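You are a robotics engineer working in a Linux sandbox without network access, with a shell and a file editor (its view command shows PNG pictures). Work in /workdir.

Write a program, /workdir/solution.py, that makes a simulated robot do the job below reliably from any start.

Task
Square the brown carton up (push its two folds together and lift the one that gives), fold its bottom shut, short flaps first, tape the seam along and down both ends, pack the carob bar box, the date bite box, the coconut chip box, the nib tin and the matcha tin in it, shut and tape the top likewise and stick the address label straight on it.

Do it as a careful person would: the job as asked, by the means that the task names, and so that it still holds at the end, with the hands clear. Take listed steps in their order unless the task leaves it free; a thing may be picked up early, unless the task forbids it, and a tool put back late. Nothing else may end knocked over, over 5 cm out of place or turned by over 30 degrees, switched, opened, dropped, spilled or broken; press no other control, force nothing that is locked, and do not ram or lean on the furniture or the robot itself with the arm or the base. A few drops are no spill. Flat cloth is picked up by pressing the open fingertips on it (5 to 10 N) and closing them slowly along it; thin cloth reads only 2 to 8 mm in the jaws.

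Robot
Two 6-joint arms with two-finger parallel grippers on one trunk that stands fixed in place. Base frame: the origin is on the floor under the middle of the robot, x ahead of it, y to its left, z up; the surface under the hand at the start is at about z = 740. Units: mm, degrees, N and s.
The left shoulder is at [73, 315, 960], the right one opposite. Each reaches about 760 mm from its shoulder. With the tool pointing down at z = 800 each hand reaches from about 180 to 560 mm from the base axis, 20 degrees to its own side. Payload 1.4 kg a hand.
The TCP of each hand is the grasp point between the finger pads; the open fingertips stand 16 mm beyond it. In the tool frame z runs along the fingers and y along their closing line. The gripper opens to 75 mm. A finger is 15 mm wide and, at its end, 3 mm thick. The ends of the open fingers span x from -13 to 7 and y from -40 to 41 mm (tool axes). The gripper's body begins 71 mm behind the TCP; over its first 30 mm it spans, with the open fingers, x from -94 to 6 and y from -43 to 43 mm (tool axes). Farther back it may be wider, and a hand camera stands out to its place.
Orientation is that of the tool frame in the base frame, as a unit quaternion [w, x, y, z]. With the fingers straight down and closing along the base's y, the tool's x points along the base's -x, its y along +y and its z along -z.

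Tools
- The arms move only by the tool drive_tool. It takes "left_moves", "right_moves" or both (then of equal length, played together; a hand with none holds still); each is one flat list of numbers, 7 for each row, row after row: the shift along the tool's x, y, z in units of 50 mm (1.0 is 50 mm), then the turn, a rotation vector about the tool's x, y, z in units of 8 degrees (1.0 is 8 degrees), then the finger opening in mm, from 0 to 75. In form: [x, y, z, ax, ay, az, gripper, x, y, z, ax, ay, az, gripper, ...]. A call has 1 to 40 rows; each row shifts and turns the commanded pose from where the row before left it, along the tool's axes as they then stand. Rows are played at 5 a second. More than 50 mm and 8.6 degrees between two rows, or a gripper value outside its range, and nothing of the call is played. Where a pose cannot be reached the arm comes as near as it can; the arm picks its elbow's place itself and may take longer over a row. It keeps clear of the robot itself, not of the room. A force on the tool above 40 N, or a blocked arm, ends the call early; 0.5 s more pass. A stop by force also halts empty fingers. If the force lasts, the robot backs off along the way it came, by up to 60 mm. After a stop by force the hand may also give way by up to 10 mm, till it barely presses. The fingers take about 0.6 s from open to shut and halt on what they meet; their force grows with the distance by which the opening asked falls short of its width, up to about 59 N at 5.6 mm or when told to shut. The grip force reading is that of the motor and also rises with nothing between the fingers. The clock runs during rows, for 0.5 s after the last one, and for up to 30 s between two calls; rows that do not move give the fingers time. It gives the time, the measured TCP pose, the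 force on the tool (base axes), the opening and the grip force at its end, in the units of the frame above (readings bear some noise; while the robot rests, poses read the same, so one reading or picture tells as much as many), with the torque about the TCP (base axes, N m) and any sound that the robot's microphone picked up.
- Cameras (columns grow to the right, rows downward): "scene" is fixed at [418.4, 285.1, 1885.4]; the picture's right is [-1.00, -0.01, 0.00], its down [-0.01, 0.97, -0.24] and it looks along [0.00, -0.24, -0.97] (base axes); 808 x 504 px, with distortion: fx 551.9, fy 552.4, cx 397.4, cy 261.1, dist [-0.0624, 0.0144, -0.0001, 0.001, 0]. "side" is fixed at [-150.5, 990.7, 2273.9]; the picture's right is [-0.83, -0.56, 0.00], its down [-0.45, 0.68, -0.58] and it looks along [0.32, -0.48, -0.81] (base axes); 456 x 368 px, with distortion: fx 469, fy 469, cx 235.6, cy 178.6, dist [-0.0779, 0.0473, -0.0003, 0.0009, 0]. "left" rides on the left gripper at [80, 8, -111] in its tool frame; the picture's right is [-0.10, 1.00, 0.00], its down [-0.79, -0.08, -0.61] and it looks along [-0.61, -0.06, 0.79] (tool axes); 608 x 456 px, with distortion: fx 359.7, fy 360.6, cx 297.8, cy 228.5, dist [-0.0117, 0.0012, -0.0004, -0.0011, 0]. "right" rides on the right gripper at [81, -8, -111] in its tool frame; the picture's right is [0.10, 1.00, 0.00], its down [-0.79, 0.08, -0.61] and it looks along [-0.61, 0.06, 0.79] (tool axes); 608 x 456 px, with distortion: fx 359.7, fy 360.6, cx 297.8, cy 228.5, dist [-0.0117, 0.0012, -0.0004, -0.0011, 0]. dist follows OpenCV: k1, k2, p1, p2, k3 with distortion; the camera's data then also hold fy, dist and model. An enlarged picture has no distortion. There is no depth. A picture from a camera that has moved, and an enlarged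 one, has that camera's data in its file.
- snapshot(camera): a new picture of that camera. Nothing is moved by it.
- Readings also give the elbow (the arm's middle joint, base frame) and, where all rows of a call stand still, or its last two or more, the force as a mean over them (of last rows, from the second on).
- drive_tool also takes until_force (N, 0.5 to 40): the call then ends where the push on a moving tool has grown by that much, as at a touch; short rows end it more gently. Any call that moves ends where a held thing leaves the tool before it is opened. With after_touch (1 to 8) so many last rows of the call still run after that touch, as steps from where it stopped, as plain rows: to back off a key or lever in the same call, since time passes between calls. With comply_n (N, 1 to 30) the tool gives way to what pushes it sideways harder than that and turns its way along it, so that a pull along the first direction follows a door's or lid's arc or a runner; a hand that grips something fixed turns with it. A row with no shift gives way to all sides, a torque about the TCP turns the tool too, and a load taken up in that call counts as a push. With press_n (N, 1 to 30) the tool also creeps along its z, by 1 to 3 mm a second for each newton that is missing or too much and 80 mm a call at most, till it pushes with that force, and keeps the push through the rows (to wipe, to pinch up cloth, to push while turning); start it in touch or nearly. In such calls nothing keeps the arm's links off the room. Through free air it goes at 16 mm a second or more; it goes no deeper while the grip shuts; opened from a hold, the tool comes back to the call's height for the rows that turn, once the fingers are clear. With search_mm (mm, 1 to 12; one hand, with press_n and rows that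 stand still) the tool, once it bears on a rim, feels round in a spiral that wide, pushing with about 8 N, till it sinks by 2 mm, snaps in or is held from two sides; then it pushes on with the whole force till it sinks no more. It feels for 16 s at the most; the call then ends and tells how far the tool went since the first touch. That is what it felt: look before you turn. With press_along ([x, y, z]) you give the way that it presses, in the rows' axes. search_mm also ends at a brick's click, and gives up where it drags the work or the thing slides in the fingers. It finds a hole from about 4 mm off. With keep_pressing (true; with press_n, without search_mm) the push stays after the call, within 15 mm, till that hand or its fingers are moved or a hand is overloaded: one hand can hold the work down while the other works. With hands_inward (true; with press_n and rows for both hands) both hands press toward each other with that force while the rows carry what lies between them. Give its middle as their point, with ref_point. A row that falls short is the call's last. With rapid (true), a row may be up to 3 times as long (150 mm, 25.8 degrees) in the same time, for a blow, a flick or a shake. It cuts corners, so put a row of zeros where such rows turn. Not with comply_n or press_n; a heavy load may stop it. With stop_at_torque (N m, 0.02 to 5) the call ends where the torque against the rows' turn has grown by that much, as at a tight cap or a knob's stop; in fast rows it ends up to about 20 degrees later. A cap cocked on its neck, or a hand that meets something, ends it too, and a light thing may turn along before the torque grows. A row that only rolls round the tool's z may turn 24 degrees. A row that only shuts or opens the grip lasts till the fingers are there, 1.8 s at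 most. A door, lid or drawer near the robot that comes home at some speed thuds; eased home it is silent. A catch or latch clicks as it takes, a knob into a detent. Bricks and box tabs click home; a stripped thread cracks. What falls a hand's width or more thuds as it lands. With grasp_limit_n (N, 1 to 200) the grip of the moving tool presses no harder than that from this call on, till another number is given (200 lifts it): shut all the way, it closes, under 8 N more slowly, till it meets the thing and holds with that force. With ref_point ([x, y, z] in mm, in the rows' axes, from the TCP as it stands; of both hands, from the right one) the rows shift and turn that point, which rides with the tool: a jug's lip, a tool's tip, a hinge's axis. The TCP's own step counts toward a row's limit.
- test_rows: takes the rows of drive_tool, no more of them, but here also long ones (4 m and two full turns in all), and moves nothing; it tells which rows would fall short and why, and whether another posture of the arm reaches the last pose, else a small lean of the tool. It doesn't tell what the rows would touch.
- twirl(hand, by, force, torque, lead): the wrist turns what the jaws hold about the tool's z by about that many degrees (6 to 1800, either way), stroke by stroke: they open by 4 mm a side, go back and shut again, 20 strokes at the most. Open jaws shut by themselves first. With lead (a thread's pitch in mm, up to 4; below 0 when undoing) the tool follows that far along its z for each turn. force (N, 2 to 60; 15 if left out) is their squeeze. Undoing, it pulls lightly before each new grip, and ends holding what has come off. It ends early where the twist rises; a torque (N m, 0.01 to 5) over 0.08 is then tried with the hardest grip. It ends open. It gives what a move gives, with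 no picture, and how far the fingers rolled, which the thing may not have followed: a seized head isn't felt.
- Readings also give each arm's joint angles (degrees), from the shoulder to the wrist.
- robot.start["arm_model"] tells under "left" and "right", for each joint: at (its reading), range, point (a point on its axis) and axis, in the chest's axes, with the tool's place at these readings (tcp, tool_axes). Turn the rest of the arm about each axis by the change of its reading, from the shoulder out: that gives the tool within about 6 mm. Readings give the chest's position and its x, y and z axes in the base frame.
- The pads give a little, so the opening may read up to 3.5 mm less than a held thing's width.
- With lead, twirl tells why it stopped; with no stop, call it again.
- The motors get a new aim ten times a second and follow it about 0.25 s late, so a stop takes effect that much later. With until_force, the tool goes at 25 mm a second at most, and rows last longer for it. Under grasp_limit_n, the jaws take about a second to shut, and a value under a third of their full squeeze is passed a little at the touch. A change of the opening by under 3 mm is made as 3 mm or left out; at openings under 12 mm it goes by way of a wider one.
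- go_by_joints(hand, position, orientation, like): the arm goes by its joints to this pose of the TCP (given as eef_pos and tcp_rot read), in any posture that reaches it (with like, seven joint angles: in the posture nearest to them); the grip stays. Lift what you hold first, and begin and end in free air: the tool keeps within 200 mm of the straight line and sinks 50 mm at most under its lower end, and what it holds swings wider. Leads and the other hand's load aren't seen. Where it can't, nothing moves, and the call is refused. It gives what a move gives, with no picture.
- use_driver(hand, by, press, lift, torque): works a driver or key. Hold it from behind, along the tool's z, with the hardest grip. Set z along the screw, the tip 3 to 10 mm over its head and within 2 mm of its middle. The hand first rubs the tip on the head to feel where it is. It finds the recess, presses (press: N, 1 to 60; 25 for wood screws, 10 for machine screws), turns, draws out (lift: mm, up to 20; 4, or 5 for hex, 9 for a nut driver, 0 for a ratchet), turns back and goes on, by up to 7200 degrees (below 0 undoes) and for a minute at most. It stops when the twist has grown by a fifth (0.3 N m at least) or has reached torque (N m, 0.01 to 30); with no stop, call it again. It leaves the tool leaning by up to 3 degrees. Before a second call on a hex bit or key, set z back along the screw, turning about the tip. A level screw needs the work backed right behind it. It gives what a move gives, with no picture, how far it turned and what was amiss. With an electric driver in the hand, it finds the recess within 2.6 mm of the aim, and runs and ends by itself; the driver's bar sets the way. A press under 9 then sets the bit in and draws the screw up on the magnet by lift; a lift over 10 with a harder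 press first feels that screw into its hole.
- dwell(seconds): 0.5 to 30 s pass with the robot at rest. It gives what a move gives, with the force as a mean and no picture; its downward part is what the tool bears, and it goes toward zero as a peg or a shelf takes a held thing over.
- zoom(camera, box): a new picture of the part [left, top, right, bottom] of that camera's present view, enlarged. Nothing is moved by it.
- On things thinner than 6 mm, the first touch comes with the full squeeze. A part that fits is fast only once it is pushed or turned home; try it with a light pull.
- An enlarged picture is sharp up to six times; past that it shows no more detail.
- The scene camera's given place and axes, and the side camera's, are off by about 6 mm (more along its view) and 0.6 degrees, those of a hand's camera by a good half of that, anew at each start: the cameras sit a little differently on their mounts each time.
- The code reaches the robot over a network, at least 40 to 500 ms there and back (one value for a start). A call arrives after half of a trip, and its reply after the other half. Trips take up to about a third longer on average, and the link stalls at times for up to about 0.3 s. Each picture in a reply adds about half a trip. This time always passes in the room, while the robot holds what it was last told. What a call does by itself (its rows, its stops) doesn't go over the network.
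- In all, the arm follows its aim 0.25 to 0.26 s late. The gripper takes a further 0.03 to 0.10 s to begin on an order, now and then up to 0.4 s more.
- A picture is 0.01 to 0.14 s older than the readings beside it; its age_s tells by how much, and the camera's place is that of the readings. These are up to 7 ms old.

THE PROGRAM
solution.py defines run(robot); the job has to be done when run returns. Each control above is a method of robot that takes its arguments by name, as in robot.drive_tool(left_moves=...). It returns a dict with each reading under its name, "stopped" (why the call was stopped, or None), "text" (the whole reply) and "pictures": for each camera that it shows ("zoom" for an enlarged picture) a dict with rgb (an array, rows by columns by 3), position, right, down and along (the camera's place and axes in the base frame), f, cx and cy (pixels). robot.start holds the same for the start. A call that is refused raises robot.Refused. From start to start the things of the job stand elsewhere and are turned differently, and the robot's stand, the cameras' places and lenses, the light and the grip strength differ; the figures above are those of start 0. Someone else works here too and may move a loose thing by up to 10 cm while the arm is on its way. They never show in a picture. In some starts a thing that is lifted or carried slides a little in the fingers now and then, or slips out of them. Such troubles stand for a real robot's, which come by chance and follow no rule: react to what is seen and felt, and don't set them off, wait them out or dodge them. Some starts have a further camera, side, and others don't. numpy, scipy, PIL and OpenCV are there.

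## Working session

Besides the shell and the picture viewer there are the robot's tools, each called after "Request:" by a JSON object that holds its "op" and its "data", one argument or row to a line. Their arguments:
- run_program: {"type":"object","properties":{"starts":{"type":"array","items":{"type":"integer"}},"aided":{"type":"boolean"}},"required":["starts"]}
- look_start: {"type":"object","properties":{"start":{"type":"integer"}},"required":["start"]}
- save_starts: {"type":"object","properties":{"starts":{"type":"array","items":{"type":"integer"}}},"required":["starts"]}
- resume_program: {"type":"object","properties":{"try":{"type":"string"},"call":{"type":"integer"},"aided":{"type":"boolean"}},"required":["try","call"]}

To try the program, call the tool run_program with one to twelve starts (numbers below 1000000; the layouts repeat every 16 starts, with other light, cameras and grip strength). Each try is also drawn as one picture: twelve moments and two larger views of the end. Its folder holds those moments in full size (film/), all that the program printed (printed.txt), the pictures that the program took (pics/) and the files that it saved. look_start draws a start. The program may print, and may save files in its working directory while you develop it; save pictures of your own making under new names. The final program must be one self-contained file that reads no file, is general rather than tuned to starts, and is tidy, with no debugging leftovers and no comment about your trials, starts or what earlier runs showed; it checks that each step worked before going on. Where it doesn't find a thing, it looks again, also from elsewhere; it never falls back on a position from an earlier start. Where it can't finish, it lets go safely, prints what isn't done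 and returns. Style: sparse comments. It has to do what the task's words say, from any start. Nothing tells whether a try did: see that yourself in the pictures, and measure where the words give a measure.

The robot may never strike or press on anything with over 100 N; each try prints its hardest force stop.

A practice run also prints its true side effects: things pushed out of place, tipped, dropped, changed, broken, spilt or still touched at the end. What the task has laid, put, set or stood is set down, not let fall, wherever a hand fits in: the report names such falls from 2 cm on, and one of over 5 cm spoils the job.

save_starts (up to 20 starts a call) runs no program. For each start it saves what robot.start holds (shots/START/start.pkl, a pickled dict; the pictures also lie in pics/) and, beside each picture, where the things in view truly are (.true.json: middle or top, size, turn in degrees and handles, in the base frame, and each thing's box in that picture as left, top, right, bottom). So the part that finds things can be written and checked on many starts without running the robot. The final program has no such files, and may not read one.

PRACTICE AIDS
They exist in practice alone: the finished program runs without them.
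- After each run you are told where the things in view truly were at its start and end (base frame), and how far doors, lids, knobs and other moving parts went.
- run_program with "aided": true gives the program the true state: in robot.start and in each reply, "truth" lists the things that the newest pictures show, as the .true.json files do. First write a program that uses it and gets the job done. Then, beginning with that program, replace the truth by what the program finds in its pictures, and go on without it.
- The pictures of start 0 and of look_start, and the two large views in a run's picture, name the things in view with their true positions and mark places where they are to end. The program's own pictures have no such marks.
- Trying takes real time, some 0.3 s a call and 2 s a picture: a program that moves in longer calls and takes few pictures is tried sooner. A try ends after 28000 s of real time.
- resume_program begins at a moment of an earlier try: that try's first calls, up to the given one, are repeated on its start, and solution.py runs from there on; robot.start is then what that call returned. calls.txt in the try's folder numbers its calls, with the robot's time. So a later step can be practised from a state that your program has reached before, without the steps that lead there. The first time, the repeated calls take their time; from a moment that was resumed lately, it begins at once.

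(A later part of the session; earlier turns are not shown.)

Request:
{"op": "run_program", "data": {
  "starts": [144,145,146,147,148,149,150,151,152,153,154,155]
}}

```text
start 144: the program ran to its end; ended at 244 s after 115 calls; force stops 1, the hardest at 40 N; side effects: none; picture: runs/175_start144/film.png
truly, at the start (base frame, mm): brown carton middle [489.0, 40.0, 742.0], turned -115.0 degrees; carob bar box middle [330.0, 310.0, 764.0], turned -88.0 degrees; brown carton inside top [448.0, 59.0, 818.0], turned -115.0 degrees; date bite box middle [410.0, 313.0, 766.0], turned -88.0 degrees; coconut chip box middle [485.0, 315.0, 766.0], turned -88.0 degrees; nib tin middle [555.0, 363.0, 767.0], turned -88.0 degrees; matcha tin middle [558.0, 273.0, 767.0], turned -88.0 degrees; address label middle [726.0, -340.0, 815.0], turned -100.0 degrees; brown carton back bottom flap middle [345.0, -59.0, 751.0], turned to 0.0 degrees (shut 90.0, open 0.0); brown carton back wall middle [426.0, -96.0, 751.0], turned to 178.0 degrees (shut 90.0, open 0.0); brown carton front bottom flap middle [408.0, 77.0, 742.0], turned to 0.0 degrees (shut 90.0, open 0.0); brown carton left bottom flap middle [427.0, 107.0, 748.0], turned to 0.0 degrees (shut 90.0, open 0.0); brown carton back top flap middle [506.0, -134.0, 751.0], turned to 0.0 degrees (shut 90.0, open 0.0); brown carton left wall middle [504.0, 72.0, 748.0], turned to 2.0 degrees (shut 90.0, open 0.0); snack board middle [440.0, 314.0, 744.0], turned -88.0 degrees; brown carton front top flap middle [569.0, 2.0, 742.0], turned to 0.0 degrees (shut 90.0, open 0.0)
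truly, at the end (base frame, mm): brown carton middle [436.0, 97.0, 742.0], turned -92.0 degrees; carob bar box middle [330.0, 310.0, 764.0], turned -88.0 degrees; brown carton inside top [391.0, 99.0, 818.0], turned -92.0 degrees; date bite box middle [410.0, 313.0, 766.0], turned -88.0 degrees; coconut chip box middle [485.0, 315.0, 766.0], turned -88.0 degrees; nib tin middle [555.0, 363.0, 767.0], turned -88.0 degrees; matcha tin middle [558.0, 273.0, 767.0], turned -88.0 degrees; address label middle [726.0, -340.0, 815.0], turned -100.0 degrees; red tape gun middle [447.0, -353.0, 777.0], turned -4.0 degrees; tape gun board middle [450.0, -347.0, 744.0], turned -104.0 degrees; snack board middle [440.0, 314.0, 744.0], turned -88.0 degrees; brown carton left bottom flap middle [353.0, 166.0, 804.0], turned to 0.7 degrees (shut 90.0, open 0.0); brown carton right bottom flap middle [345.0, -57.0, 802.0], turned to -0.0 degrees (shut 90.0, open 0.0); brown carton left wall middle [438.0, 163.0, 804.0], turned to 52.5 degrees (shut 90.0, open 0.0); brown carton right wall middle [429.0, -60.0, 802.0], turned to 52.5 degrees (shut 90.0, open 0.0)
truly, parts that move: brown carton back bottom flap turns from 90 (shut) to 0 (open) degrees: 0 at the start, 0 to 0 on the way, 0 at the end; brown carton back wall turns from 90 (shut) to 0 (open) degrees: 178 at the start, 68 to 178 on the way, 127.5 at the end; brown carton front bottom flap turns from 90 (shut) to 0 (open) degrees: 0 at the start, 0 to 0.3 on the way, 0.3 at the end; brown carton left bottom flap turns from 90 (shut) to 0 (open) degrees: 0 at the start, 0 to 0.7 on the way, 0.7 at the end; brown carton back top flap turns from 90 (shut) to 0 (open) degrees: 0 at the start, 0 to 0 on the way, 0 at the end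; brown carton left wall turns from 90 (shut) to 0 (open) degrees: 2 at the start, 2 to 112 on the way, 52.5 at the end; brown carton front top flap turns from 90 (shut) to 0 (open) degrees: 0 at the start, 0 to 0.5 on the way, 0.5 at the end; brown carton right bottom flap turns from 90 (shut) to 0 (open) degrees: -0 at the start, -0 to -0 on the way, -0 at the end
Stopped, because the flat carton was not found. Not done: square the carton, stand it bottom up, fold the bottom, tape the bottom, turn it over, pack it, fold the top, tape the top, put the tape gun back, stick the label on straight, tidy up.

start 145: the program ran to its end; ended at 971 s after 351 calls; force stops 1, the hardest at 54 N; side effects: parcel back bottom is still touched; picture: runs/175_start145/film.png
truly, at the start (base frame, mm): brown carton middle [408.0, 44.0, 742.0], turned -111.0 degrees; carob bar box middle [272.0, 303.0, 764.0], turned -91.0 degrees; brown carton inside top [366.0, 60.0, 818.0], turned -111.0 degrees; date bite box middle [352.0, 302.0, 766.0], turned -91.0 degrees; coconut chip box middle [427.0, 301.0, 766.0], turned -91.0 degrees; nib tin middle [499.0, 344.0, 767.0], turned -91.0 degrees; matcha tin middle [498.0, 254.0, 767.0], turned -91.0 degrees; address label middle [671.0, -341.0, 815.0], turned -76.0 degrees; brown carton back bottom flap middle [271.0, -64.0, 751.0], turned to 0.0 degrees (shut 90.0, open 0.0); brown carton right bottom flap middle [262.0, -98.0, 744.0], turned to -0.0 degrees (shut 90.0, open 0.0); brown carton back wall middle [354.0, -96.0, 751.0], turned to 178.0 degrees (shut 90.0, open 0.0); brown carton front bottom flap middle [325.0, 76.0, 742.0], turned to 0.0 degrees (shut 90.0, open 0.0); brown carton left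 bottom flap middle [342.0, 107.0, 748.0], turned to 0.0 degrees (shut 90.0, open 0.0); brown carton left wall middle [421.0, 77.0, 748.0], turned to 2.0 degrees (shut 90.0, open 0.0); snack board middle [382.0, 301.0, 744.0], turned -91.0 degrees; brown carton back top flap middle [437.0, -128.0, 751.0], turned to 0.0 degrees (shut 90.0, open 0.0)
truly, at the end (base frame, mm): brown carton middle [438.0, 226.0, 944.0], turned 12.0 degrees; carob bar box middle [272.0, 303.0, 764.0], turned -91.0 degrees; brown carton inside top [409.0, 302.0, 980.0], turned 12.0 degrees; date bite box middle [352.0, 302.0, 766.0], turned -92.0 degrees; coconut chip box middle [427.0, 301.0, 766.0], turned -91.0 degrees; nib tin middle [499.0, 344.0, 767.0], turned -91.0 degrees; matcha tin middle [498.0, 254.0, 767.0], turned -91.0 degrees; address label middle [671.0, -341.0, 815.0], turned -76.0 degrees; brown carton back bottom flap middle [376.0, 374.0, 1013.0], turned to 4.8 degrees (shut 90.0, open 0.0); brown carton left bottom flap middle [336.0, 288.0, 960.0], turned to 85.0 degrees (shut 90.0, open 0.0); brown carton back wall middle [405.0, 375.0, 929.0], turned to 87.9 degrees (shut 90.0, open 0.0); brown carton front bottom flap middle [408.0, 256.0, 1013.0], turned to 49.2 degrees (shut 90.0, open 0.0); brown carton left wall middle [318.0, 278.0, 901.0], turned to 92.1 degrees (shut 90.0, open 0.0); brown carton right bottom flap middle [474.0, 315.0, 1005.0], turned to 88.6 degrees (shut 90.0, open 0.0); brown carton left top flap middle [353.0, 278.0, 824.0], turned to 11.3 degrees (shut 90.0, open 0.0); brown carton back top flap middle [434.0, 374.0, 846.0], turned to -0.8 degrees (shut 90.0, open 0.0)
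truly, parts that move: brown carton back bottom flap turns from 90 (shut) to 0 (open) degrees: 0 at the start, -31.6 to 90.3 on the way, 4.8 at the end; brown carton right bottom flap turns from 90 (shut) to 0 (open) degrees: -0 at the start, -0 to 107.2 on the way, 88.6 at the end; brown carton back wall turns from 90 (shut) to 0 (open) degrees: 178 at the start, 45 to 178 on the way, 87.9 at the end; brown carton front bottom flap turns from 90 (shut) to 0 (open) degrees: 0 at the start, -4.2 to 90.3 on the way, 49.2 at the end; brown carton left bottom flap turns from 90 (shut) to 0 (open) degrees: 0 at the start, 0 to 104.6 on the way, 85 at the end; brown carton left wall turns from 90 (shut) to 0 (open) degrees: 2 at the start, 2 to 135 on the way, 92.1 at the end; brown carton back top flap turns from 90 (shut) to 0 (open) degrees: 0 at the start, -0.9 to 2.3 on the way, -0.8 at the end; brown carton front top flap turns from 90 (shut) to 0 (open) degrees: 0 at the start, -0.4 to 1.1 on the way, 1.1 at the end
Stopped, because the carton was not found. Not done: tape the bottom, turn it over, pack it, fold the top, tape the top, put the tape gun back, stick the label on straight, tidy up.

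start 146: the program ran to its end; ended at 1729 s after 679 calls; force stops 0; side effects: none; picture: runs/175_start146/film.png
truly, at the start (base frame, mm): brown carton middle [495.0, 58.0, 742.0], turned -95.0 degrees; carob bar box middle [374.0, 361.0, 764.0], turned -92.0 degrees; brown carton inside top [450.0, 61.0, 818.0], turned -95.0 degrees; date bite box middle [454.0, 359.0, 766.0], turned -92.0 degrees; coconut chip box middle [529.0, 357.0, 766.0], turned -92.0 degrees; nib tin middle [602.0, 400.0, 767.0], turned -92.0 degrees; matcha tin middle [600.0, 310.0, 767.0], turned -92.0 degrees; address label middle [763.0, -272.0, 815.0], turned -81.0 degrees; brown carton back bottom flap middle [394.0, -85.0, 751.0], turned to 0.0 degrees (shut 90.0, open 0.0); brown carton right bottom flap middle [395.0, -120.0, 744.0], turned to -0.0 degrees (shut 90.0, open 0.0); brown carton front bottom flap middle [406.0, 65.0, 742.0], turned to 0.0 degrees (shut 90.0, open 0.0); brown carton left bottom flap middle [413.0, 99.0, 748.0], turned to 0.0 degrees (shut 90.0, open 0.0); brown carton back wall middle [483.0, -92.0, 751.0], turned to 178.0 degrees (shut 90.0, open 0.0); brown carton left wall middle [498.0, 93.0, 748.0], turned to 2.0 degrees (shut 90.0, open 0.0); brown carton back top flap middle [571.0, -99.0, 751.0], turned to 0.0 degrees (shut 90.0, open 0.0); brown carton front top flap middle [583.0, 50.0, 742.0], turned to 0.0 degrees (shut 90.0, open 0.0)
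truly, at the end (base frame, mm): brown carton middle [418.0, -109.0, 792.0], turned 151.0 degrees; carob bar box middle [497.0, -26.0, 763.0], turned 146.0 degrees; brown carton inside top [455.0, -42.0, 748.0], turned 151.0 degrees; date bite box middle [459.0, -88.0, 764.0], turned -28.0 degrees; coconut chip box middle [455.0, -91.0, 800.0], turned -28.0 degrees; nib tin middle [519.0, -39.0, 799.0], turned -158.0 degrees; matcha tin middle [451.0, 8.0, 795.0], turned -121.0 degrees; address label middle [441.0, -69.0, 845.0], turned -120.0 degrees; red tape gun middle [521.0, -345.0, 777.0], turned -13.0 degrees; brown carton front top flap middle [436.0, -76.0, 843.0], turned to 90.2 degrees (shut 90.0, open 0.0); tape gun board middle [516.0, -342.0, 744.0], turned -112.0 degrees; brown carton left top flap middle [518.0, -78.0, 839.0], turned to 89.9 degrees (shut 90.0, open 0.0); brown carton right top flap middle [390.0, -5.0, 839.0], turned to 89.9 degrees (shut 90.0, open 0.0); snack board middle [484.0, 358.0, 744.0], turned -92.0 degrees; brown carton front bottom flap middle [436.0, -76.0, 742.0], turned to 90.0 degrees (shut 90.0, open 0.0); brown carton back top flap middle [471.0, -7.0, 843.0], turned to 90.2 degrees (shut 90.0, open 0.0)
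truly, parts that move: brown carton back bottom flap turns from 90 (shut) to 0 (open) degrees: 0 at the start, -33.4 to 90.3 on the way, 90 at the end; brown carton right bottom flap turns from 90 (shut) to 0 (open) degrees: -0 at the start, -0 to 105 on the way, 89.7 at the end; brown carton front bottom flap turns from 90 (shut) to 0 (open) degrees: 0 at the start, -10.5 to 90.3 on the way, 90 at the end; brown carton left bottom flap turns from 90 (shut) to 0 (open) degrees: 0 at the start, 0 to 107 on the way, 89.7 at the end; brown carton back wall turns from 90 (shut) to 0 (open) degrees: 178 at the start, 45 to 178 on the way, 91.4 at the end; brown carton left wall turns from 90 (shut) to 0 (open) degrees: 2 at the start, 2 to 135 on the way, 88.6 at the end; brown carton back top flap turns from 90 (shut) to 0 (open) degrees: 0 at the start, -3.1 to 90.3 on the way, 90.2 at the end; brown carton front top flap turns from 90 (shut) to 0 (open) degrees: 0 at the start, -1.4 to 90.3 on the way, 90.2 at the end
The carton is packed, taped and labelled.

start 147: the program ran to its end; ended at 1509 s after 650 calls; force stops 0; side effects: none; picture: runs/175_start147/film.png
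truly, at the start (base frame, mm): brown carton middle [519.0, 74.0, 742.0], turned -88.0 degrees; carob bar box middle [370.0, 363.0, 764.0], turned -97.0 degrees; brown carton inside top [474.0, 72.0, 818.0], turned -88.0 degrees; date bite box middle [449.0, 353.0, 766.0], turned -97.0 degrees; coconut chip box middle [523.0, 344.0, 766.0], turned -97.0 degrees; nib tin middle [601.0, 379.0, 767.0], turned -97.0 degrees; matcha tin middle [589.0, 290.0, 767.0], turned -97.0 degrees; address label middle [762.0, -243.0, 815.0], turned -104.0 degrees; brown carton back bottom flap middle [435.0, -79.0, 751.0], turned to 0.0 degrees (shut 90.0, open 0.0); brown carton right bottom flap middle [441.0, -114.0, 744.0], turned to -0.0 degrees (shut 90.0, open 0.0); brown carton front bottom flap middle [430.0, 71.0, 742.0], turned to 0.0 degrees (shut 90.0, open 0.0); brown carton left bottom flap middle [433.0, 106.0, 748.0], turned to 0.0 degrees (shut 90.0, open 0.0); brown carton back wall middle [524.0, -76.0, 751.0], turned to 178.0 degrees (shut 90.0, open 0.0); brown carton left wall middle [518.0, 109.0, 748.0], turned to 2.0 degrees (shut 90.0, open 0.0); snack board middle [479.0, 349.0, 744.0], turned -97.0 degrees; brown carton back top flap middle [613.0, -73.0, 751.0], turned to 0.0 degrees (shut 90.0, open 0.0)
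truly, at the end (base frame, mm): brown carton middle [396.0, -93.0, 792.0], turned 151.0 degrees; carob bar box middle [472.0, -11.0, 763.0], turned 151.0 degrees; brown carton inside top [434.0, -26.0, 748.0], turned 151.0 degrees; date bite box middle [436.0, -74.0, 764.0], turned 149.0 degrees; coconut chip box middle [432.0, -72.0, 800.0], turned 149.0 degrees; nib tin middle [495.0, -23.0, 799.0], turned -137.0 degrees; matcha tin middle [445.0, 1.0, 796.0], turned -126.0 degrees; address label middle [423.0, -57.0, 845.0], turned -119.0 degrees; snack board middle [479.0, 349.0, 744.0], turned -97.0 degrees; brown carton right top flap middle [369.0, 11.0, 839.0], turned to 89.9 degrees (shut 90.0, open 0.0); brown carton right wall middle [336.0, 29.0, 792.0], turned to 89.4 degrees (shut 90.0, open 0.0); brown carton back top flap middle [452.0, 9.0, 843.0], turned to 90.2 degrees (shut 90.0, open 0.0); brown carton back wall middle [470.0, 42.0, 792.0], turned to 90.6 degrees (shut 90.0, open 0.0); brown carton right bottom flap middle [369.0, 11.0, 745.0], turned to 89.7 degrees (shut 90.0, open 0.0)
truly, parts that move: brown carton back bottom flap turns from 90 (shut) to 0 (open) degrees: 0 at the start, -30.9 to 90.3 on the way, 90 at the end; brown carton right bottom flap turns from 90 (shut) to 0 (open) degrees: -0 at the start, -0 to 108.5 on the way, 89.7 at the end; brown carton front bottom flap turns from 90 (shut) to 0 (open) degrees: 0 at the start, -4.2 to 90.3 on the way, 90 at the end; brown carton left bottom flap turns from 90 (shut) to 0 (open) degrees: 0 at the start, 0 to 106 on the way, 89.7 at the end; brown carton back wall turns from 90 (shut) to 0 (open) degrees: 178 at the start, 45 to 178 on the way, 90.6 at the end; brown carton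 left wall turns from 90 (shut) to 0 (open) degrees: 2 at the start, 2 to 135 on the way, 89.4 at the end; brown carton back top flap turns from 90 (shut) to 0 (open) degrees: 0 at the start, -2.3 to 90.3 on the way, 90.2 at the end; brown carton left top flap turns from 90 (shut) to 0 (open) degrees: 0 at the start, 0 to 101 on the way, 89.9 at the end
The carton is packed, taped and labelled.

start 148: the program ran to its end; ended at 1699 s after 647 calls; force stops 0; side effects: none; picture: runs/175_start148/film.png
truly, at the start (base frame, mm): brown carton middle [421.0, -58.0, 742.0], turned -78.0 degrees; carob bar box middle [328.0, 232.0, 764.0], turned -95.0 degrees; brown carton inside top [377.0, -67.0, 818.0], turned -78.0 degrees; date bite box middle [408.0, 225.0, 766.0], turned -95.0 degrees; coconut chip box middle [482.0, 218.0, 766.0], turned -95.0 degrees; nib tin middle [558.0, 256.0, 767.0], turned -95.0 degrees; matcha tin middle [550.0, 167.0, 767.0], turned -95.0 degrees; address label middle [706.0, -408.0, 815.0], turned -86.0 degrees; brown carton front bottom flap middle [334.0, -76.0, 742.0], turned to 0.0 degrees (shut 90.0, open 0.0); brown carton left bottom flap middle [330.0, -40.0, 748.0], turned to 0.0 degrees (shut 90.0, open 0.0); brown carton back bottom flap middle [364.0, -222.0, 751.0], turned to 0.0 degrees (shut 90.0, open 0.0); brown carton left wall middle [414.0, -23.0, 748.0], turned to 2.0 degrees (shut 90.0, open 0.0); brown carton back wall middle [451.0, -205.0, 751.0], turned to 178.0 degrees (shut 90.0, open 0.0); brown carton left top flap middle [497.0, -6.0, 748.0], turned to 0.0 degrees (shut 90.0, open 0.0); brown carton front top flap middle [508.0, -40.0, 742.0], turned to 0.0 degrees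 (shut 90.0, open 0.0); brown carton back top flap middle [538.0, -187.0, 751.0], turned to 0.0 degrees (shut 90.0, open 0.0)
truly, at the end (base frame, mm): brown carton middle [397.0, -96.0, 792.0], turned 150.0 degrees; carob bar box middle [479.0, -14.0, 763.0], turned -29.0 degrees; brown carton inside top [435.0, -29.0, 748.0], turned 150.0 degrees; date bite box middle [442.0, -74.0, 764.0], turned -30.0 degrees; coconut chip box middle [437.0, -77.0, 800.0], turned -31.0 degrees; nib tin middle [503.0, -29.0, 799.0], turned -127.0 degrees; matcha tin middle [444.0, 15.0, 795.0], turned -114.0 degrees; address label middle [424.0, -56.0, 845.0], turned -119.0 degrees; red tape gun middle [466.0, -504.0, 777.0], turned -3.0 degrees; tape gun board middle [468.0, -499.0, 744.0], turned -101.0 degrees
truly, parts that move: brown carton front bottom flap turns from 90 (shut) to 0 (open) degrees: 0 at the start, -5.3 to 90.3 on the way, 90 at the end; brown carton left bottom flap turns from 90 (shut) to 0 (open) degrees: 0 at the start, 0 to 108 on the way, 89.7 at the end; brown carton back bottom flap turns from 90 (shut) to 0 (open) degrees: 0 at the start, -32 to 90.3 on the way, 90 at the end; brown carton left wall turns from 90 (shut) to 0 (open) degrees: 2 at the start, 2 to 135 on the way, 89.7 at the end; brown carton back wall turns from 90 (shut) to 0 (open) degrees: 178 at the start, 45 to 178 on the way, 90.3 at the end; brown carton left top flap turns from 90 (shut) to 0 (open) degrees: 0 at the start, -4.6 to 97.6 on the way, 89.9 at the end; brown carton front top flap turns from 90 (shut) to 0 (open) degrees: 0 at the start, -11.9 to 90.3 on the way, 90.2 at the end; brown carton back top flap turns from 90 (shut) to 0 (open) degrees: 0 at the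 start, -2.5 to 90.3 on the way, 90.2 at the end
The carton is packed, taped and labelled.

start 149: the program ran to its end; ended at 1520 s after 680 calls; force stops 1, the hardest at 40 N; side effects: none; picture: runs/175_start149/film.png
truly, at the start (base frame, mm): brown carton middle [338.0, 24.0, 742.0], turned -76.0 degrees; carob bar box middle [219.0, 287.0, 764.0], turned -87.0 degrees; brown carton inside top [295.0, 13.0, 818.0], turned -76.0 degrees; date bite box middle [298.0, 291.0, 766.0], turned -87.0 degrees; coconut chip box middle [373.0, 296.0, 766.0], turned -87.0 degrees; nib tin middle [443.0, 345.0, 767.0], turned -87.0 degrees; matcha tin middle [448.0, 255.0, 767.0], turned -87.0 degrees; address label middle [627.0, -322.0, 815.0], turned -104.0 degrees; brown carton back bottom flap middle [290.0, -143.0, 751.0], turned to 0.0 degrees (shut 90.0, open 0.0); brown carton front bottom flap middle [252.0, 2.0, 742.0], turned to 0.0 degrees (shut 90.0, open 0.0); brown carton left bottom flap middle [247.0, 37.0, 748.0], turned to 0.0 degrees (shut 90.0, open 0.0); brown carton back wall middle [376.0, -121.0, 751.0], turned to 178.0 degrees (shut 90.0, open 0.0); brown carton left wall middle [330.0, 58.0, 748.0], turned to 2.0 degrees (shut 90.0, open 0.0); brown carton back top flap middle [462.0, -99.0, 751.0], turned to 0.0 degrees (shut 90.0, open 0.0); brown carton front top flap middle [424.0, 46.0, 742.0], turned to 0.0 degrees (shut 90.0, open 0.0); snack board middle [328.0, 293.0, 744.0], turned -87.0 degrees
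truly, at the end (base frame, mm): brown carton middle [399.0, -84.0, 792.0], turned 150.0 degrees; carob bar box middle [475.0, 1.0, 762.0], turned -29.0 degrees; brown carton inside top [437.0, -18.0, 748.0], turned 150.0 degrees; date bite box middle [440.0, -64.0, 764.0], turned -30.0 degrees; coconut chip box middle [435.0, -65.0, 800.0], turned -31.0 degrees; nib tin middle [499.0, -16.0, 799.0], turned -120.0 degrees; matcha tin middle [443.0, 27.0, 795.0], turned -115.0 degrees; address label middle [419.0, -45.0, 845.0], turned -119.0 degrees; snack board middle [328.0, 293.0, 744.0], turned -87.0 degrees; red tape gun middle [365.0, -360.0, 777.0], turned 5.0 degrees; tape gun board middle [367.0, -351.0, 744.0], turned -94.0 degrees
truly, parts that move: brown carton back bottom flap turns from 90 (shut) to 0 (open) degrees: 0 at the start, -30.6 to 90.3 on the way, 90 at the end; brown carton front bottom flap turns from 90 (shut) to 0 (open) degrees: 0 at the start, 0 to 90.3 on the way, 90 at the end; brown carton left bottom flap turns from 90 (shut) to 0 (open) degrees: 0 at the start, -0.1 to 107.5 on the way, 89.7 at the end; brown carton back wall turns from 90 (shut) to 0 (open) degrees: 178 at the start, 45 to 178 on the way, 90.4 at the end; brown carton left wall turns from 90 (shut) to 0 (open) degrees: 2 at the start, 2 to 135 on the way, 89.6 at the end; brown carton back top flap turns from 90 (shut) to 0 (open) degrees: 0 at the start, -2.3 to 90.3 on the way, 90.2 at the end; brown carton front top flap turns from 90 (shut) to 0 (open) degrees: 0 at the start, -3.7 to 90.3 on the way, 90.2 at the end; brown carton left top flap turns from 90 (shut) to 0 (open) degrees: 0 at the start, -4.2 to 100.6 on the way, 89.9 at the end
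The carton is packed, taped and labelled.

start 150: the program ran to its end; ended at 1538 s after 685 calls; force stops 1, the hardest at 40 N; side effects: none; picture: runs/175_start150/film.png
truly, at the start (base frame, mm): brown carton middle [360.0, 95.0, 742.0], turned -108.0 degrees; carob bar box middle [279.0, 341.0, 764.0], turned -89.0 degrees; brown carton inside top [318.0, 109.0, 818.0], turned -108.0 degrees; date bite box middle [359.0, 342.0, 766.0], turned -89.0 degrees; coconut chip box middle [434.0, 343.0, 766.0], turned -89.0 degrees; nib tin middle [505.0, 389.0, 767.0], turned -89.0 degrees; matcha tin middle [506.0, 299.0, 767.0], turned -89.0 degrees; address label middle [659.0, -270.0, 815.0], turned -70.0 degrees; brown carton back bottom flap middle [229.0, -19.0, 751.0], turned to 0.0 degrees (shut 90.0, open 0.0); brown carton back wall middle [313.0, -47.0, 751.0], turned to 178.0 degrees (shut 90.0, open 0.0); brown carton front bottom flap middle [276.0, 123.0, 742.0], turned to 0.0 degrees (shut 90.0, open 0.0); brown carton back top flap middle [397.0, -75.0, 751.0], turned to 0.0 degrees (shut 90.0, open 0.0); brown carton left bottom flap middle [291.0, 155.0, 748.0], turned to 0.0 degrees (shut 90.0, open 0.0); brown carton left wall middle [371.0, 128.0, 748.0], turned to 2.0 degrees (shut 90.0, open 0.0); brown carton front top flap middle [445.0, 67.0, 742.0], turned to 0.0 degrees (shut 90.0, open 0.0); brown carton left top flap middle [452.0, 101.0, 748.0], turned to 0.0 degrees (shut 90.0, open 0.0)
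truly, at the end (base frame, mm): brown carton middle [425.0, -87.0, 792.0], turned 149.0 degrees; carob bar box middle [501.0, -6.0, 763.0], turned -31.0 degrees; brown carton inside top [464.0, -22.0, 748.0], turned 149.0 degrees; date bite box middle [465.0, -62.0, 764.0], turned -31.0 degrees; coconut chip box middle [463.0, -65.0, 800.0], turned -29.0 degrees; nib tin middle [539.0, -18.0, 800.0], turned -141.0 degrees; matcha tin middle [470.0, 15.0, 796.0], turned -116.0 degrees; address label middle [443.0, -47.0, 845.0], turned -121.0 degrees; red tape gun middle [381.0, -353.0, 777.0], turned 8.0 degrees; tape gun board middle [385.0, -344.0, 744.0], turned -91.0 degrees; brown carton front top flap middle [444.0, -55.0, 843.0], turned to 90.2 degrees (shut 90.0, open 0.0); brown carton left top flap middle [524.0, -59.0, 839.0], turned to 89.9 degrees (shut 90.0, open 0.0); snack board middle [389.0, 342.0, 744.0], turned -89.0 degrees; brown carton right top flap middle [399.0, 19.0, 839.0], turned to 89.9 degrees (shut 90.0, open 0.0); brown carton front bottom flap middle [444.0, -55.0, 742.0], turned to 90.0 degrees (shut 90.0, open 0.0); brown carton left wall middle [557.0, -78.0, 792.0], turned to 87.4 degrees (shut 90.0, open 0.0)
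truly, parts that move: brown carton back bottom flap turns from 90 (shut) to 0 (open) degrees: 0 at the start, -32.2 to 90.3 on the way, 90 at the end; brown carton back wall turns from 90 (shut) to 0 (open) degrees: 178 at the start, 45 to 178 on the way, 92.6 at the end; brown carton front bottom flap turns from 90 (shut) to 0 (open) degrees: 0 at the start, -8.7 to 90.3 on the way, 90 at the end; brown carton back top flap turns from 90 (shut) to 0 (open) degrees: 0 at the start, -2.3 to 90.3 on the way, 90.2 at the end; brown carton left bottom flap turns from 90 (shut) to 0 (open) degrees: 0 at the start, 0 to 99.9 on the way, 89.7 at the end; brown carton left wall turns from 90 (shut) to 0 (open) degrees: 2 at the start, 2 to 135 on the way, 87.4 at the end; brown carton front top flap turns from 90 (shut) to 0 (open) degrees: 0 at the start, -0.6 to 90.3 on the way, 90.2 at the end; brown carton left top flap turns from 90 (shut) to 0 (open) degrees: 0 at the start, -8.1 to 101.8 on the way, 89.9 at the end
The carton is packed, taped and labelled.

start 151: the program ran to its end; ended at 1470 s after 658 calls; force stops 0; side effects: none; picture: runs/175_start151/film.png
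truly, at the start (base frame, mm): brown carton middle [467.0, -21.0, 742.0], turned -70.0 degrees; carob bar box middle [320.0, 240.0, 764.0], turned -83.0 degrees; brown carton inside top [425.0, -36.0, 818.0], turned -70.0 degrees; date bite box middle [399.0, 249.0, 766.0], turned -83.0 degrees; coconut chip box middle [474.0, 258.0, 766.0], turned -83.0 degrees; nib tin middle [540.0, 312.0, 767.0], turned -83.0 degrees; matcha tin middle [550.0, 222.0, 767.0], turned -83.0 degrees; address label middle [753.0, -364.0, 815.0], turned -94.0 degrees; brown carton front bottom flap middle [384.0, -52.0, 742.0], turned to 0.0 degrees (shut 90.0, open 0.0); brown carton left bottom flap middle [375.0, -17.0, 748.0], turned to 0.0 degrees (shut 90.0, open 0.0); brown carton back bottom flap middle [435.0, -192.0, 751.0], turned to 0.0 degrees (shut 90.0, open 0.0); brown carton left wall middle [455.0, 12.0, 748.0], turned to 2.0 degrees (shut 90.0, open 0.0); brown carton back wall middle [519.0, -162.0, 751.0], turned to 178.0 degrees (shut 90.0, open 0.0); brown carton left top flap middle [535.0, 41.0, 748.0], turned to 0.0 degrees (shut 90.0, open 0.0); brown carton front top flap middle [550.0, 10.0, 742.0], turned to 0.0 degrees (shut 90.0, open 0.0); brown carton back top flap middle [602.0, -131.0, 751.0], turned to 0.0 degrees (shut 90.0, open 0.0)
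truly, at the end (base frame, mm): brown carton middle [396.0, -78.0, 792.0], turned 150.0 degrees; carob bar box middle [472.0, 2.0, 763.0], turned -30.0 degrees; brown carton inside top [435.0, -12.0, 748.0], turned 150.0 degrees; date bite box middle [437.0, -57.0, 764.0], turned -31.0 degrees; coconut chip box middle [432.0, -60.0, 800.0], turned -33.0 degrees; nib tin middle [494.0, -10.0, 799.0], turned -113.0 degrees; matcha tin middle [437.0, 20.0, 796.0], turned -101.0 degrees; address label middle [418.0, -40.0, 845.0], turned -120.0 degrees; snack board middle [429.0, 253.0, 744.0], turned -83.0 degrees; brown carton right top flap middle [370.0, 28.0, 839.0], turned to 89.9 degrees (shut 90.0, open 0.0); brown carton right wall middle [336.0, 46.0, 792.0], turned to 87.4 degrees (shut 90.0, open 0.0); brown carton back top flap middle [449.0, 24.0, 843.0], turned to 90.2 degrees (shut 90.0, open 0.0); red tape gun middle [462.0, -431.0, 777.0], turned -7.0 degrees; brown carton back wall middle [469.0, 57.0, 792.0], turned to 92.6 degrees (shut 90.0, open 0.0); tape gun board middle [465.0, -424.0, 744.0], turned -106.0 degrees; brown carton right bottom flap middle [370.0, 28.0, 745.0], turned to 89.7 degrees (shut 90.0, open 0.0)
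truly, parts that move: brown carton front bottom flap turns from 90 (shut) to 0 (open) degrees: 0 at the start, -14.5 to 90.3 on the way, 90 at the end; brown carton left bottom flap turns from 90 (shut) to 0 (open) degrees: 0 at the start, 0 to 97.2 on the way, 89.7 at the end; brown carton back bottom flap turns from 90 (shut) to 0 (open) degrees: 0 at the start, -32.4 to 90.3 on the way, 90 at the end; brown carton left wall turns from 90 (shut) to 0 (open) degrees: 2 at the start, 2 to 135 on the way, 87.4 at the end; brown carton back wall turns from 90 (shut) to 0 (open) degrees: 178 at the start, 45 to 178 on the way, 92.6 at the end; brown carton left top flap turns from 90 (shut) to 0 (open) degrees: 0 at the start, -5.7 to 97.5 on the way, 89.9 at the end; brown carton front top flap turns from 90 (shut) to 0 (open) degrees: 0 at the start, -8.2 to 90.3 on the way, 90.2 at the end; brown carton back top flap turns from 90 (shut) to 0 (open) degrees: 0 at the start, -2.9 to 90.3 on the way, 90.2 at the end
The carton is packed, taped and labelled.

start 152: the program ran to its end; ended at 1502 s after 640 calls; force stops 0; side effects: none; picture: runs/175_start152/film.png
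truly, at the start (base frame, mm): brown carton middle [444.0, -37.0, 742.0], turned -101.0 degrees; carob bar box middle [327.0, 254.0, 764.0], turned -85.0 degrees; brown carton inside top [400.0, -28.0, 818.0], turned -101.0 degrees; date bite box middle [407.0, 261.0, 766.0], turned -85.0 degrees; coconut chip box middle [482.0, 267.0, 766.0], turned -85.0 degrees; nib tin middle [549.0, 318.0, 767.0], turned -85.0 degrees; matcha tin middle [557.0, 229.0, 767.0], turned -85.0 degrees; address label middle [740.0, -357.0, 815.0], turned -85.0 degrees; brown carton back bottom flap middle [329.0, -168.0, 751.0], turned to 0.0 degrees (shut 90.0, open 0.0); brown carton front bottom flap middle [356.0, -20.0, 742.0], turned to 0.0 degrees (shut 90.0, open 0.0); brown carton left bottom flap middle [366.0, 14.0, 748.0], turned to 0.0 degrees (shut 90.0, open 0.0); brown carton back wall middle [416.0, -184.0, 751.0], turned to 178.0 degrees (shut 90.0, open 0.0); brown carton left wall middle [450.0, -2.0, 748.0], turned to 2.0 degrees (shut 90.0, open 0.0); brown carton back top flap middle [503.0, -200.0, 751.0], turned to 0.0 degrees (shut 90.0, open 0.0); brown carton front top flap middle [531.0, -53.0, 742.0], turned to 0.0 degrees (shut 90.0, open 0.0); brown carton left top flap middle [533.0, -18.0, 748.0], turned to 0.0 degrees (shut 90.0, open 0.0)
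truly, at the end (base frame, mm): brown carton middle [419.0, -80.0, 792.0], turned 149.0 degrees; carob bar box middle [497.0, 3.0, 763.0], turned -30.0 degrees; brown carton inside top [459.0, -14.0, 748.0], turned 149.0 degrees; date bite box middle [462.0, -56.0, 764.0], turned -30.0 degrees; coconut chip box middle [461.0, -58.0, 800.0], turned -30.0 degrees; nib tin middle [537.0, -12.0, 800.0], turned -124.0 degrees; matcha tin middle [469.0, 21.0, 796.0], turned -109.0 degrees; address label middle [444.0, -40.0, 845.0], turned -121.0 degrees; red tape gun middle [497.0, -423.0, 777.0], turned 28.0 degrees; tape gun board middle [496.0, -414.0, 744.0], turned -70.0 degrees; snack board middle [437.0, 263.0, 744.0], turned -85.0 degrees; brown carton front top flap middle [439.0, -47.0, 843.0], turned to 90.2 degrees (shut 90.0, open 0.0)
truly, parts that move: brown carton back bottom flap turns from 90 (shut) to 0 (open) degrees: 0 at the start, -31.3 to 90.3 on the way, 90 at the end; brown carton front bottom flap turns from 90 (shut) to 0 (open) degrees: 0 at the start, -12.6 to 90.3 on the way, 90 at the end; brown carton left bottom flap turns from 90 (shut) to 0 (open) degrees: 0 at the start, 0 to 97.7 on the way, 89.7 at the end; brown carton back wall turns from 90 (shut) to 0 (open) degrees: 178 at the start, 45 to 178 on the way, 92.5 at the end; brown carton left wall turns from 90 (shut) to 0 (open) degrees: 2 at the start, 2 to 135 on the way, 87.5 at the end; brown carton back top flap turns from 90 (shut) to 0 (open) degrees: 0 at the start, -3.3 to 90.3 on the way, 90.2 at the end; brown carton front top flap turns from 90 (shut) to 0 (open) degrees: 0 at the start, -0.3 to 90.3 on the way, 90.2 at the end; brown carton left top flap turns from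 90 (shut) to 0 (open) degrees: 0 at the start, -7.7 to 102 on the way, 89.9 at the end
The carton is packed, taped and labelled.

start 153: the program ran to its end; ended at 1538 s after 624 calls; force stops 0; side effects: none; picture: runs/175_start153/film.png
truly, at the start (base frame, mm): brown carton middle [396.0, -24.0, 742.0], turned -99.0 degrees; carob bar box middle [319.0, 270.0, 764.0], turned -92.0 degrees; brown carton inside top [352.0, -18.0, 818.0], turned -99.0 degrees; date bite box middle [399.0, 267.0, 766.0], turned -92.0 degrees; coconut chip box middle [474.0, 265.0, 766.0], turned -92.0 degrees; nib tin middle [547.0, 308.0, 767.0], turned -92.0 degrees; matcha tin middle [544.0, 218.0, 767.0], turned -92.0 degrees; address label middle [749.0, -386.0, 815.0], turned -64.0 degrees; brown carton back bottom flap middle [285.0, -159.0, 751.0], turned to 0.0 degrees (shut 90.0, open 0.0); brown carton front bottom flap middle [308.0, -11.0, 742.0], turned to 0.0 degrees (shut 90.0, open 0.0); brown carton left bottom flap middle [317.0, 23.0, 748.0], turned to 0.0 degrees (shut 90.0, open 0.0); brown carton back wall middle [373.0, -172.0, 751.0], turned to 178.0 degrees (shut 90.0, open 0.0); brown carton left wall middle [401.0, 10.0, 748.0], turned to 2.0 degrees (shut 90.0, open 0.0); brown carton back top flap middle [461.0, -186.0, 751.0], turned to 0.0 degrees (shut 90.0, open 0.0); brown carton front top flap middle [484.0, -38.0, 742.0], turned to 0.0 degrees (shut 90.0, open 0.0); brown carton left top flap middle [485.0, -3.0, 748.0], turned to 0.0 degrees (shut 90.0, open 0.0)
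truly, at the end (base frame, mm): brown carton middle [411.0, -93.0, 792.0], turned 150.0 degrees; carob bar box middle [488.0, -9.0, 762.0], turned -29.0 degrees; brown carton inside top [449.0, -26.0, 748.0], turned 150.0 degrees; date bite box middle [456.0, -71.0, 764.0], turned -29.0 degrees; coconut chip box middle [451.0, -72.0, 800.0], turned -31.0 degrees; nib tin middle [517.0, -25.0, 799.0], turned -125.0 degrees; matcha tin middle [465.0, 5.0, 796.0], turned -111.0 degrees; address label middle [438.0, -56.0, 845.0], turned -119.0 degrees; snack board middle [429.0, 266.0, 744.0], turned -92.0 degrees; red tape gun middle [449.0, -450.0, 777.0], turned 22.0 degrees; tape gun board middle [451.0, -444.0, 744.0], turned -77.0 degrees; brown carton right top flap middle [385.0, 11.0, 839.0], turned to 89.9 degrees (shut 90.0, open 0.0); brown carton right wall middle [353.0, 30.0, 792.0], turned to 90.1 degrees (shut 90.0, open 0.0); brown carton back top flap middle [469.0, 7.0, 843.0], turned to 90.2 degrees (shut 90.0, open 0.0); brown carton back wall middle [488.0, 40.0, 792.0], turned to 89.9 degrees (shut 90.0, open 0.0); brown carton front top flap middle [430.0, -60.0, 843.0], turned to 90.2 degrees (shut 90.0, open 0.0)
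truly, parts that move: brown carton back bottom flap turns from 90 (shut) to 0 (open) degrees: 0 at the start, -32.1 to 90.3 on the way, 90 at the end; brown carton front bottom flap turns from 90 (shut) to 0 (open) degrees: 0 at the start, 0 to 90.3 on the way, 90 at the end; brown carton left bottom flap turns from 90 (shut) to 0 (open) degrees: 0 at the start, 0 to 96 on the way, 89.7 at the end; brown carton back wall turns from 90 (shut) to 0 (open) degrees: 178 at the start, 45 to 178 on the way, 89.9 at the end; brown carton left wall turns from 90 (shut) to 0 (open) degrees: 2 at the start, 2 to 135 on the way, 90.1 at the end; brown carton back top flap turns from 90 (shut) to 0 (open) degrees: 0 at the start, -0.6 to 90.3 on the way, 90.2 at the end; brown carton front top flap turns from 90 (shut) to 0 (open) degrees: 0 at the start, -3.9 to 90.3 on the way, 90.2 at the end; brown carton left top flap turns from 90 (shut) to 0 (open) degrees: 0 at the start, -3.8 to 98.4 on the way, 89.9 at the end
The carton is packed, taped and labelled.

start 154: the program ran to its end; ended at 1666 s after 741 calls; force stops 1, the hardest at 40 N; side effects: none; picture: runs/175_start154/film.png
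truly, at the start (base frame, mm): brown carton middle [339.0, -28.0, 742.0], turned -88.0 degrees; carob bar box middle [232.0, 255.0, 764.0], turned -86.0 degrees; brown carton inside top [295.0, -30.0, 818.0], turned -88.0 degrees; date bite box middle [312.0, 260.0, 766.0], turned -86.0 degrees; coconut chip box middle [387.0, 265.0, 766.0], turned -86.0 degrees; nib tin middle [456.0, 314.0, 767.0], turned -86.0 degrees; matcha tin middle [462.0, 224.0, 767.0], turned -86.0 degrees; address label middle [610.0, -352.0, 815.0], turned -108.0 degrees; snack board middle [342.0, 262.0, 744.0], turned -86.0 degrees; brown carton back wall middle [344.0, -178.0, 751.0], turned to 178.0 degrees (shut 90.0, open 0.0); brown carton left wall middle [338.0, 7.0, 748.0], turned to 2.0 degrees (shut 90.0, open 0.0); brown carton back bottom flap middle [255.0, -181.0, 751.0], turned to 0.0 degrees (shut 90.0, open 0.0); brown carton front bottom flap middle [251.0, -31.0, 742.0], turned to 0.0 degrees (shut 90.0, open 0.0); brown carton left bottom flap middle [253.0, 4.0, 748.0], turned to 0.0 degrees (shut 90.0, open 0.0); brown carton back top flap middle [432.0, -176.0, 751.0], turned to 0.0 degrees (shut 90.0, open 0.0); brown carton front top flap middle [428.0, -26.0, 742.0], turned to 0.0 degrees (shut 90.0, open 0.0)
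truly, at the end (base frame, mm): brown carton middle [378.0, -77.0, 792.0], turned 151.0 degrees; carob bar box middle [457.0, 7.0, 763.0], turned -30.0 degrees; brown carton inside top [415.0, -10.0, 748.0], turned 151.0 degrees; date bite box middle [420.0, -57.0, 765.0], turned -28.0 degrees; coconut chip box middle [413.0, -57.0, 800.0], turned -26.0 degrees; nib tin middle [472.0, -4.0, 799.0], turned -116.0 degrees; matcha tin middle [421.0, 31.0, 796.0], turned -109.0 degrees; address label middle [402.0, -37.0, 845.0], turned -118.0 degrees; snack board middle [342.0, 262.0, 744.0], turned -86.0 degrees; red tape gun middle [354.0, -388.0, 777.0], turned 9.0 degrees; tape gun board middle [353.0, -380.0, 744.0], turned -90.0 degrees; brown carton right top flap middle [349.0, 29.0, 839.0], turned to 89.9 degrees (shut 90.0, open 0.0); brown carton right wall middle [315.0, 47.0, 792.0], turned to 87.5 degrees (shut 90.0, open 0.0); brown carton back top flap middle [429.0, 27.0, 843.0], turned to 90.2 degrees (shut 90.0, open 0.0); brown carton back wall middle [447.0, 60.0, 792.0], turned to 92.5 degrees (shut 90.0, open 0.0); brown carton right bottom flap middle [349.0, 29.0, 745.0], turned to 89.7 degrees (shut 90.0, open 0.0)
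truly, parts that move: brown carton back wall turns from 90 (shut) to 0 (open) degrees: 178 at the start, 45 to 178 on the way, 92.5 at the end; brown carton left wall turns from 90 (shut) to 0 (open) degrees: 2 at the start, 2 to 135 on the way, 87.5 at the end; brown carton back bottom flap turns from 90 (shut) to 0 (open) degrees: 0 at the start, -31.2 to 90.3 on the way, 90 at the end; brown carton front bottom flap turns from 90 (shut) to 0 (open) degrees: 0 at the start, -20.4 to 90.3 on the way, 90 at the end; brown carton left bottom flap turns from 90 (shut) to 0 (open) degrees: 0 at the start, 0 to 96.6 on the way, 89.7 at the end; brown carton back top flap turns from 90 (shut) to 0 (open) degrees: 0 at the start, -1.2 to 90.3 on the way, 90.2 at the end; brown carton front top flap turns from 90 (shut) to 0 (open) degrees: 0 at the start, -23 to 90.3 on the way, 90.2 at the end; brown carton left top flap turns from 90 (shut) to 0 (open) degrees: 0 at the start, -5.5 to 96.5 on the way, 89.9 at the end
The carton is packed, taped and labelled.

start 155: the program ran to its end; ended at 2120 s after 1027 calls; force stops 0; side effects: none; picture: runs/175_start155/film.png
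truly, at the start (base frame, mm): brown carton middle [265.0, -236.0, 742.0], turned -156.0 degrees; carob bar box middle [357.0, 47.0, 764.0], turned -134.0 degrees; brown carton inside top [247.0, -195.0, 818.0], turned -156.0 degrees; date bite box middle [414.0, -9.0, 766.0], turned -134.0 degrees; coconut chip box middle [468.0, -62.0, 766.0], turned -134.0 degrees; nib tin middle [551.0, -80.0, 767.0], turned -134.0 degrees; matcha tin middle [488.0, -145.0, 767.0], turned -134.0 degrees; address label middle [206.0, -633.0, 815.0], turned -133.0 degrees; brown carton left top flap middle [331.0, -300.0, 748.0], turned to 0.0 degrees (shut 90.0, open 0.0); brown carton front top flap middle [301.0, -318.0, 742.0], turned to 0.0 degrees (shut 90.0, open 0.0); brown carton left wall middle [297.0, -222.0, 748.0], turned to 2.0 degrees (shut 90.0, open 0.0); brown carton back top flap middle [163.0, -378.0, 751.0], turned to 0.0 degrees (shut 90.0, open 0.0); carton leaflet middle [491.0, -499.0, 873.0], turned -137.0 degrees; brown carton back wall middle [128.0, -297.0, 751.0], turned to 178.0 degrees (shut 90.0, open 0.0); brown carton left bottom flap middle [263.0, -144.0, 748.0], turned to 0.0 degrees (shut 90.0, open 0.0); brown carton front bottom flap middle [229.0, -155.0, 742.0], turned to 0.0 degrees (shut 90.0, open 0.0)
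truly, at the end (base frame, mm): brown carton middle [279.0, -287.0, 792.0], turned 148.0 degrees; carob bar box middle [361.0, -208.0, 763.0], turned -32.0 degrees; brown carton inside top [320.0, -223.0, 748.0], turned 148.0 degrees; date bite box middle [317.0, -264.0, 764.0], turned -31.0 degrees; coconut chip box middle [316.0, -266.0, 800.0], turned -32.0 degrees; nib tin middle [382.0, -220.0, 799.0], turned -114.0 degrees; matcha tin middle [325.0, -185.0, 795.0], turned -96.0 degrees; address label middle [304.0, -248.0, 845.0], turned -120.0 degrees; brown carton front top flap middle [299.0, -255.0, 843.0], turned to 90.2 degrees (shut 90.0, open 0.0); brown carton right top flap middle [257.0, -182.0, 839.0], turned to 89.9 degrees (shut 90.0, open 0.0); brown carton left top flap middle [381.0, -262.0, 839.0], turned to 89.9 degrees (shut 90.0, open 0.0); brown carton back top flap middle [338.0, -188.0, 843.0], turned to 90.2 degrees (shut 90.0, open 0.0); brown carton right wall middle [225.0, -162.0, 792.0], turned to 88.9 degrees (shut 90.0, open 0.0); brown carton front bottom flap middle [299.0, -255.0, 742.0], turned to 90.0 degrees (shut 90.0, open 0.0); brown carton left wall middle [413.0, -282.0, 792.0], turned to 88.9 degrees (shut 90.0, open 0.0); red tape gun middle [5.0, -515.0, 777.0], turned -34.0 degrees
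truly, parts that move: brown carton left top flap turns from 90 (shut) to 0 (open) degrees: 0 at the start, -1.6 to 100.9 on the way, 89.9 at the end; brown carton front top flap turns from 90 (shut) to 0 (open) degrees: 0 at the start, -9.6 to 90.3 on the way, 90.2 at the end; brown carton left wall turns from 90 (shut) to 0 (open) degrees: 2 at the start, 2 to 135 on the way, 88.9 at the end; brown carton back top flap turns from 90 (shut) to 0 (open) degrees: 0 at the start, -1 to 90.3 on the way, 90.2 at the end; brown carton back wall turns from 90 (shut) to 0 (open) degrees: 178 at the start, 45 to 178 on the way, 91.1 at the end; brown carton left bottom flap turns from 90 (shut) to 0 (open) degrees: 0 at the start, 0 to 101.7 on the way, 89.7 at the end; brown carton front bottom flap turns from 90 (shut) to 0 (open) degrees: 0 at the start, -10.9 to 90.3 on the way, 90 at the end; brown carton back bottom flap turns from 90 (shut) to 0 (open) degrees: 0 at the start, -32.3 to 90.3 on the way, 90 at the end
The carton is packed, taped and labelled.
```

```bash
cd /workdir; ls; ls runs | grep 175; ls runs/175_start144 runs/175_start144/film; cat runs/175_start144/printed.txt; echo; cat runs/175_start145/printed.txt; wc -l solution.py src/*.py
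```

```text
batch.sh
build.py
dev
ends.py
final_175.py
lg.sh
lg2.sh
mont.py
p.sh
pics
rooms
runs
shots
solution.py
src
src_old1
src_old10
src_old11
src_old12
src_old2
src_old3
src_old4
src_old5
src_old6
src_old7
src_old8
src_old9
start0
top.py
175_start144
175_start145
175_start146
175_start147
175_start148
175_start149
175_start150
175_start151
175_start152
175_start153
175_start154
175_start155
runs/175_start144:
calls.txt
film
film.png
pics
printed.txt
solution.py

runs/175_start144/film:
00_0s.png
01_31s.png
02_44s.png
03_61s.png
04_75s.png
05_95s.png
06_112s.png
07_141s.png
08_157s.png
09_187s.png
10_209s.png
11_244s.png
Stopped, because the flat carton was not found. Not done: square the carton, stand it bottom up, fold the bottom, tape the bottom, turn it over, pack it, fold the top, tape the top, put the tape gun back, stick the label on straight, tidy up.

Stopped, because the carton was not found. Not done: tape the bottom, turn it over, pack it, fold the top, tape the top, put the tape gun back, stick the label on straight, tidy up.
  2157 solution.py
   176 src/a_geometry.py
   215 src/b_arms.py
   226 src/c1_view.py
   519 src/c2_eyes.py
  1044 src/d_steps.py
  4337 total
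```

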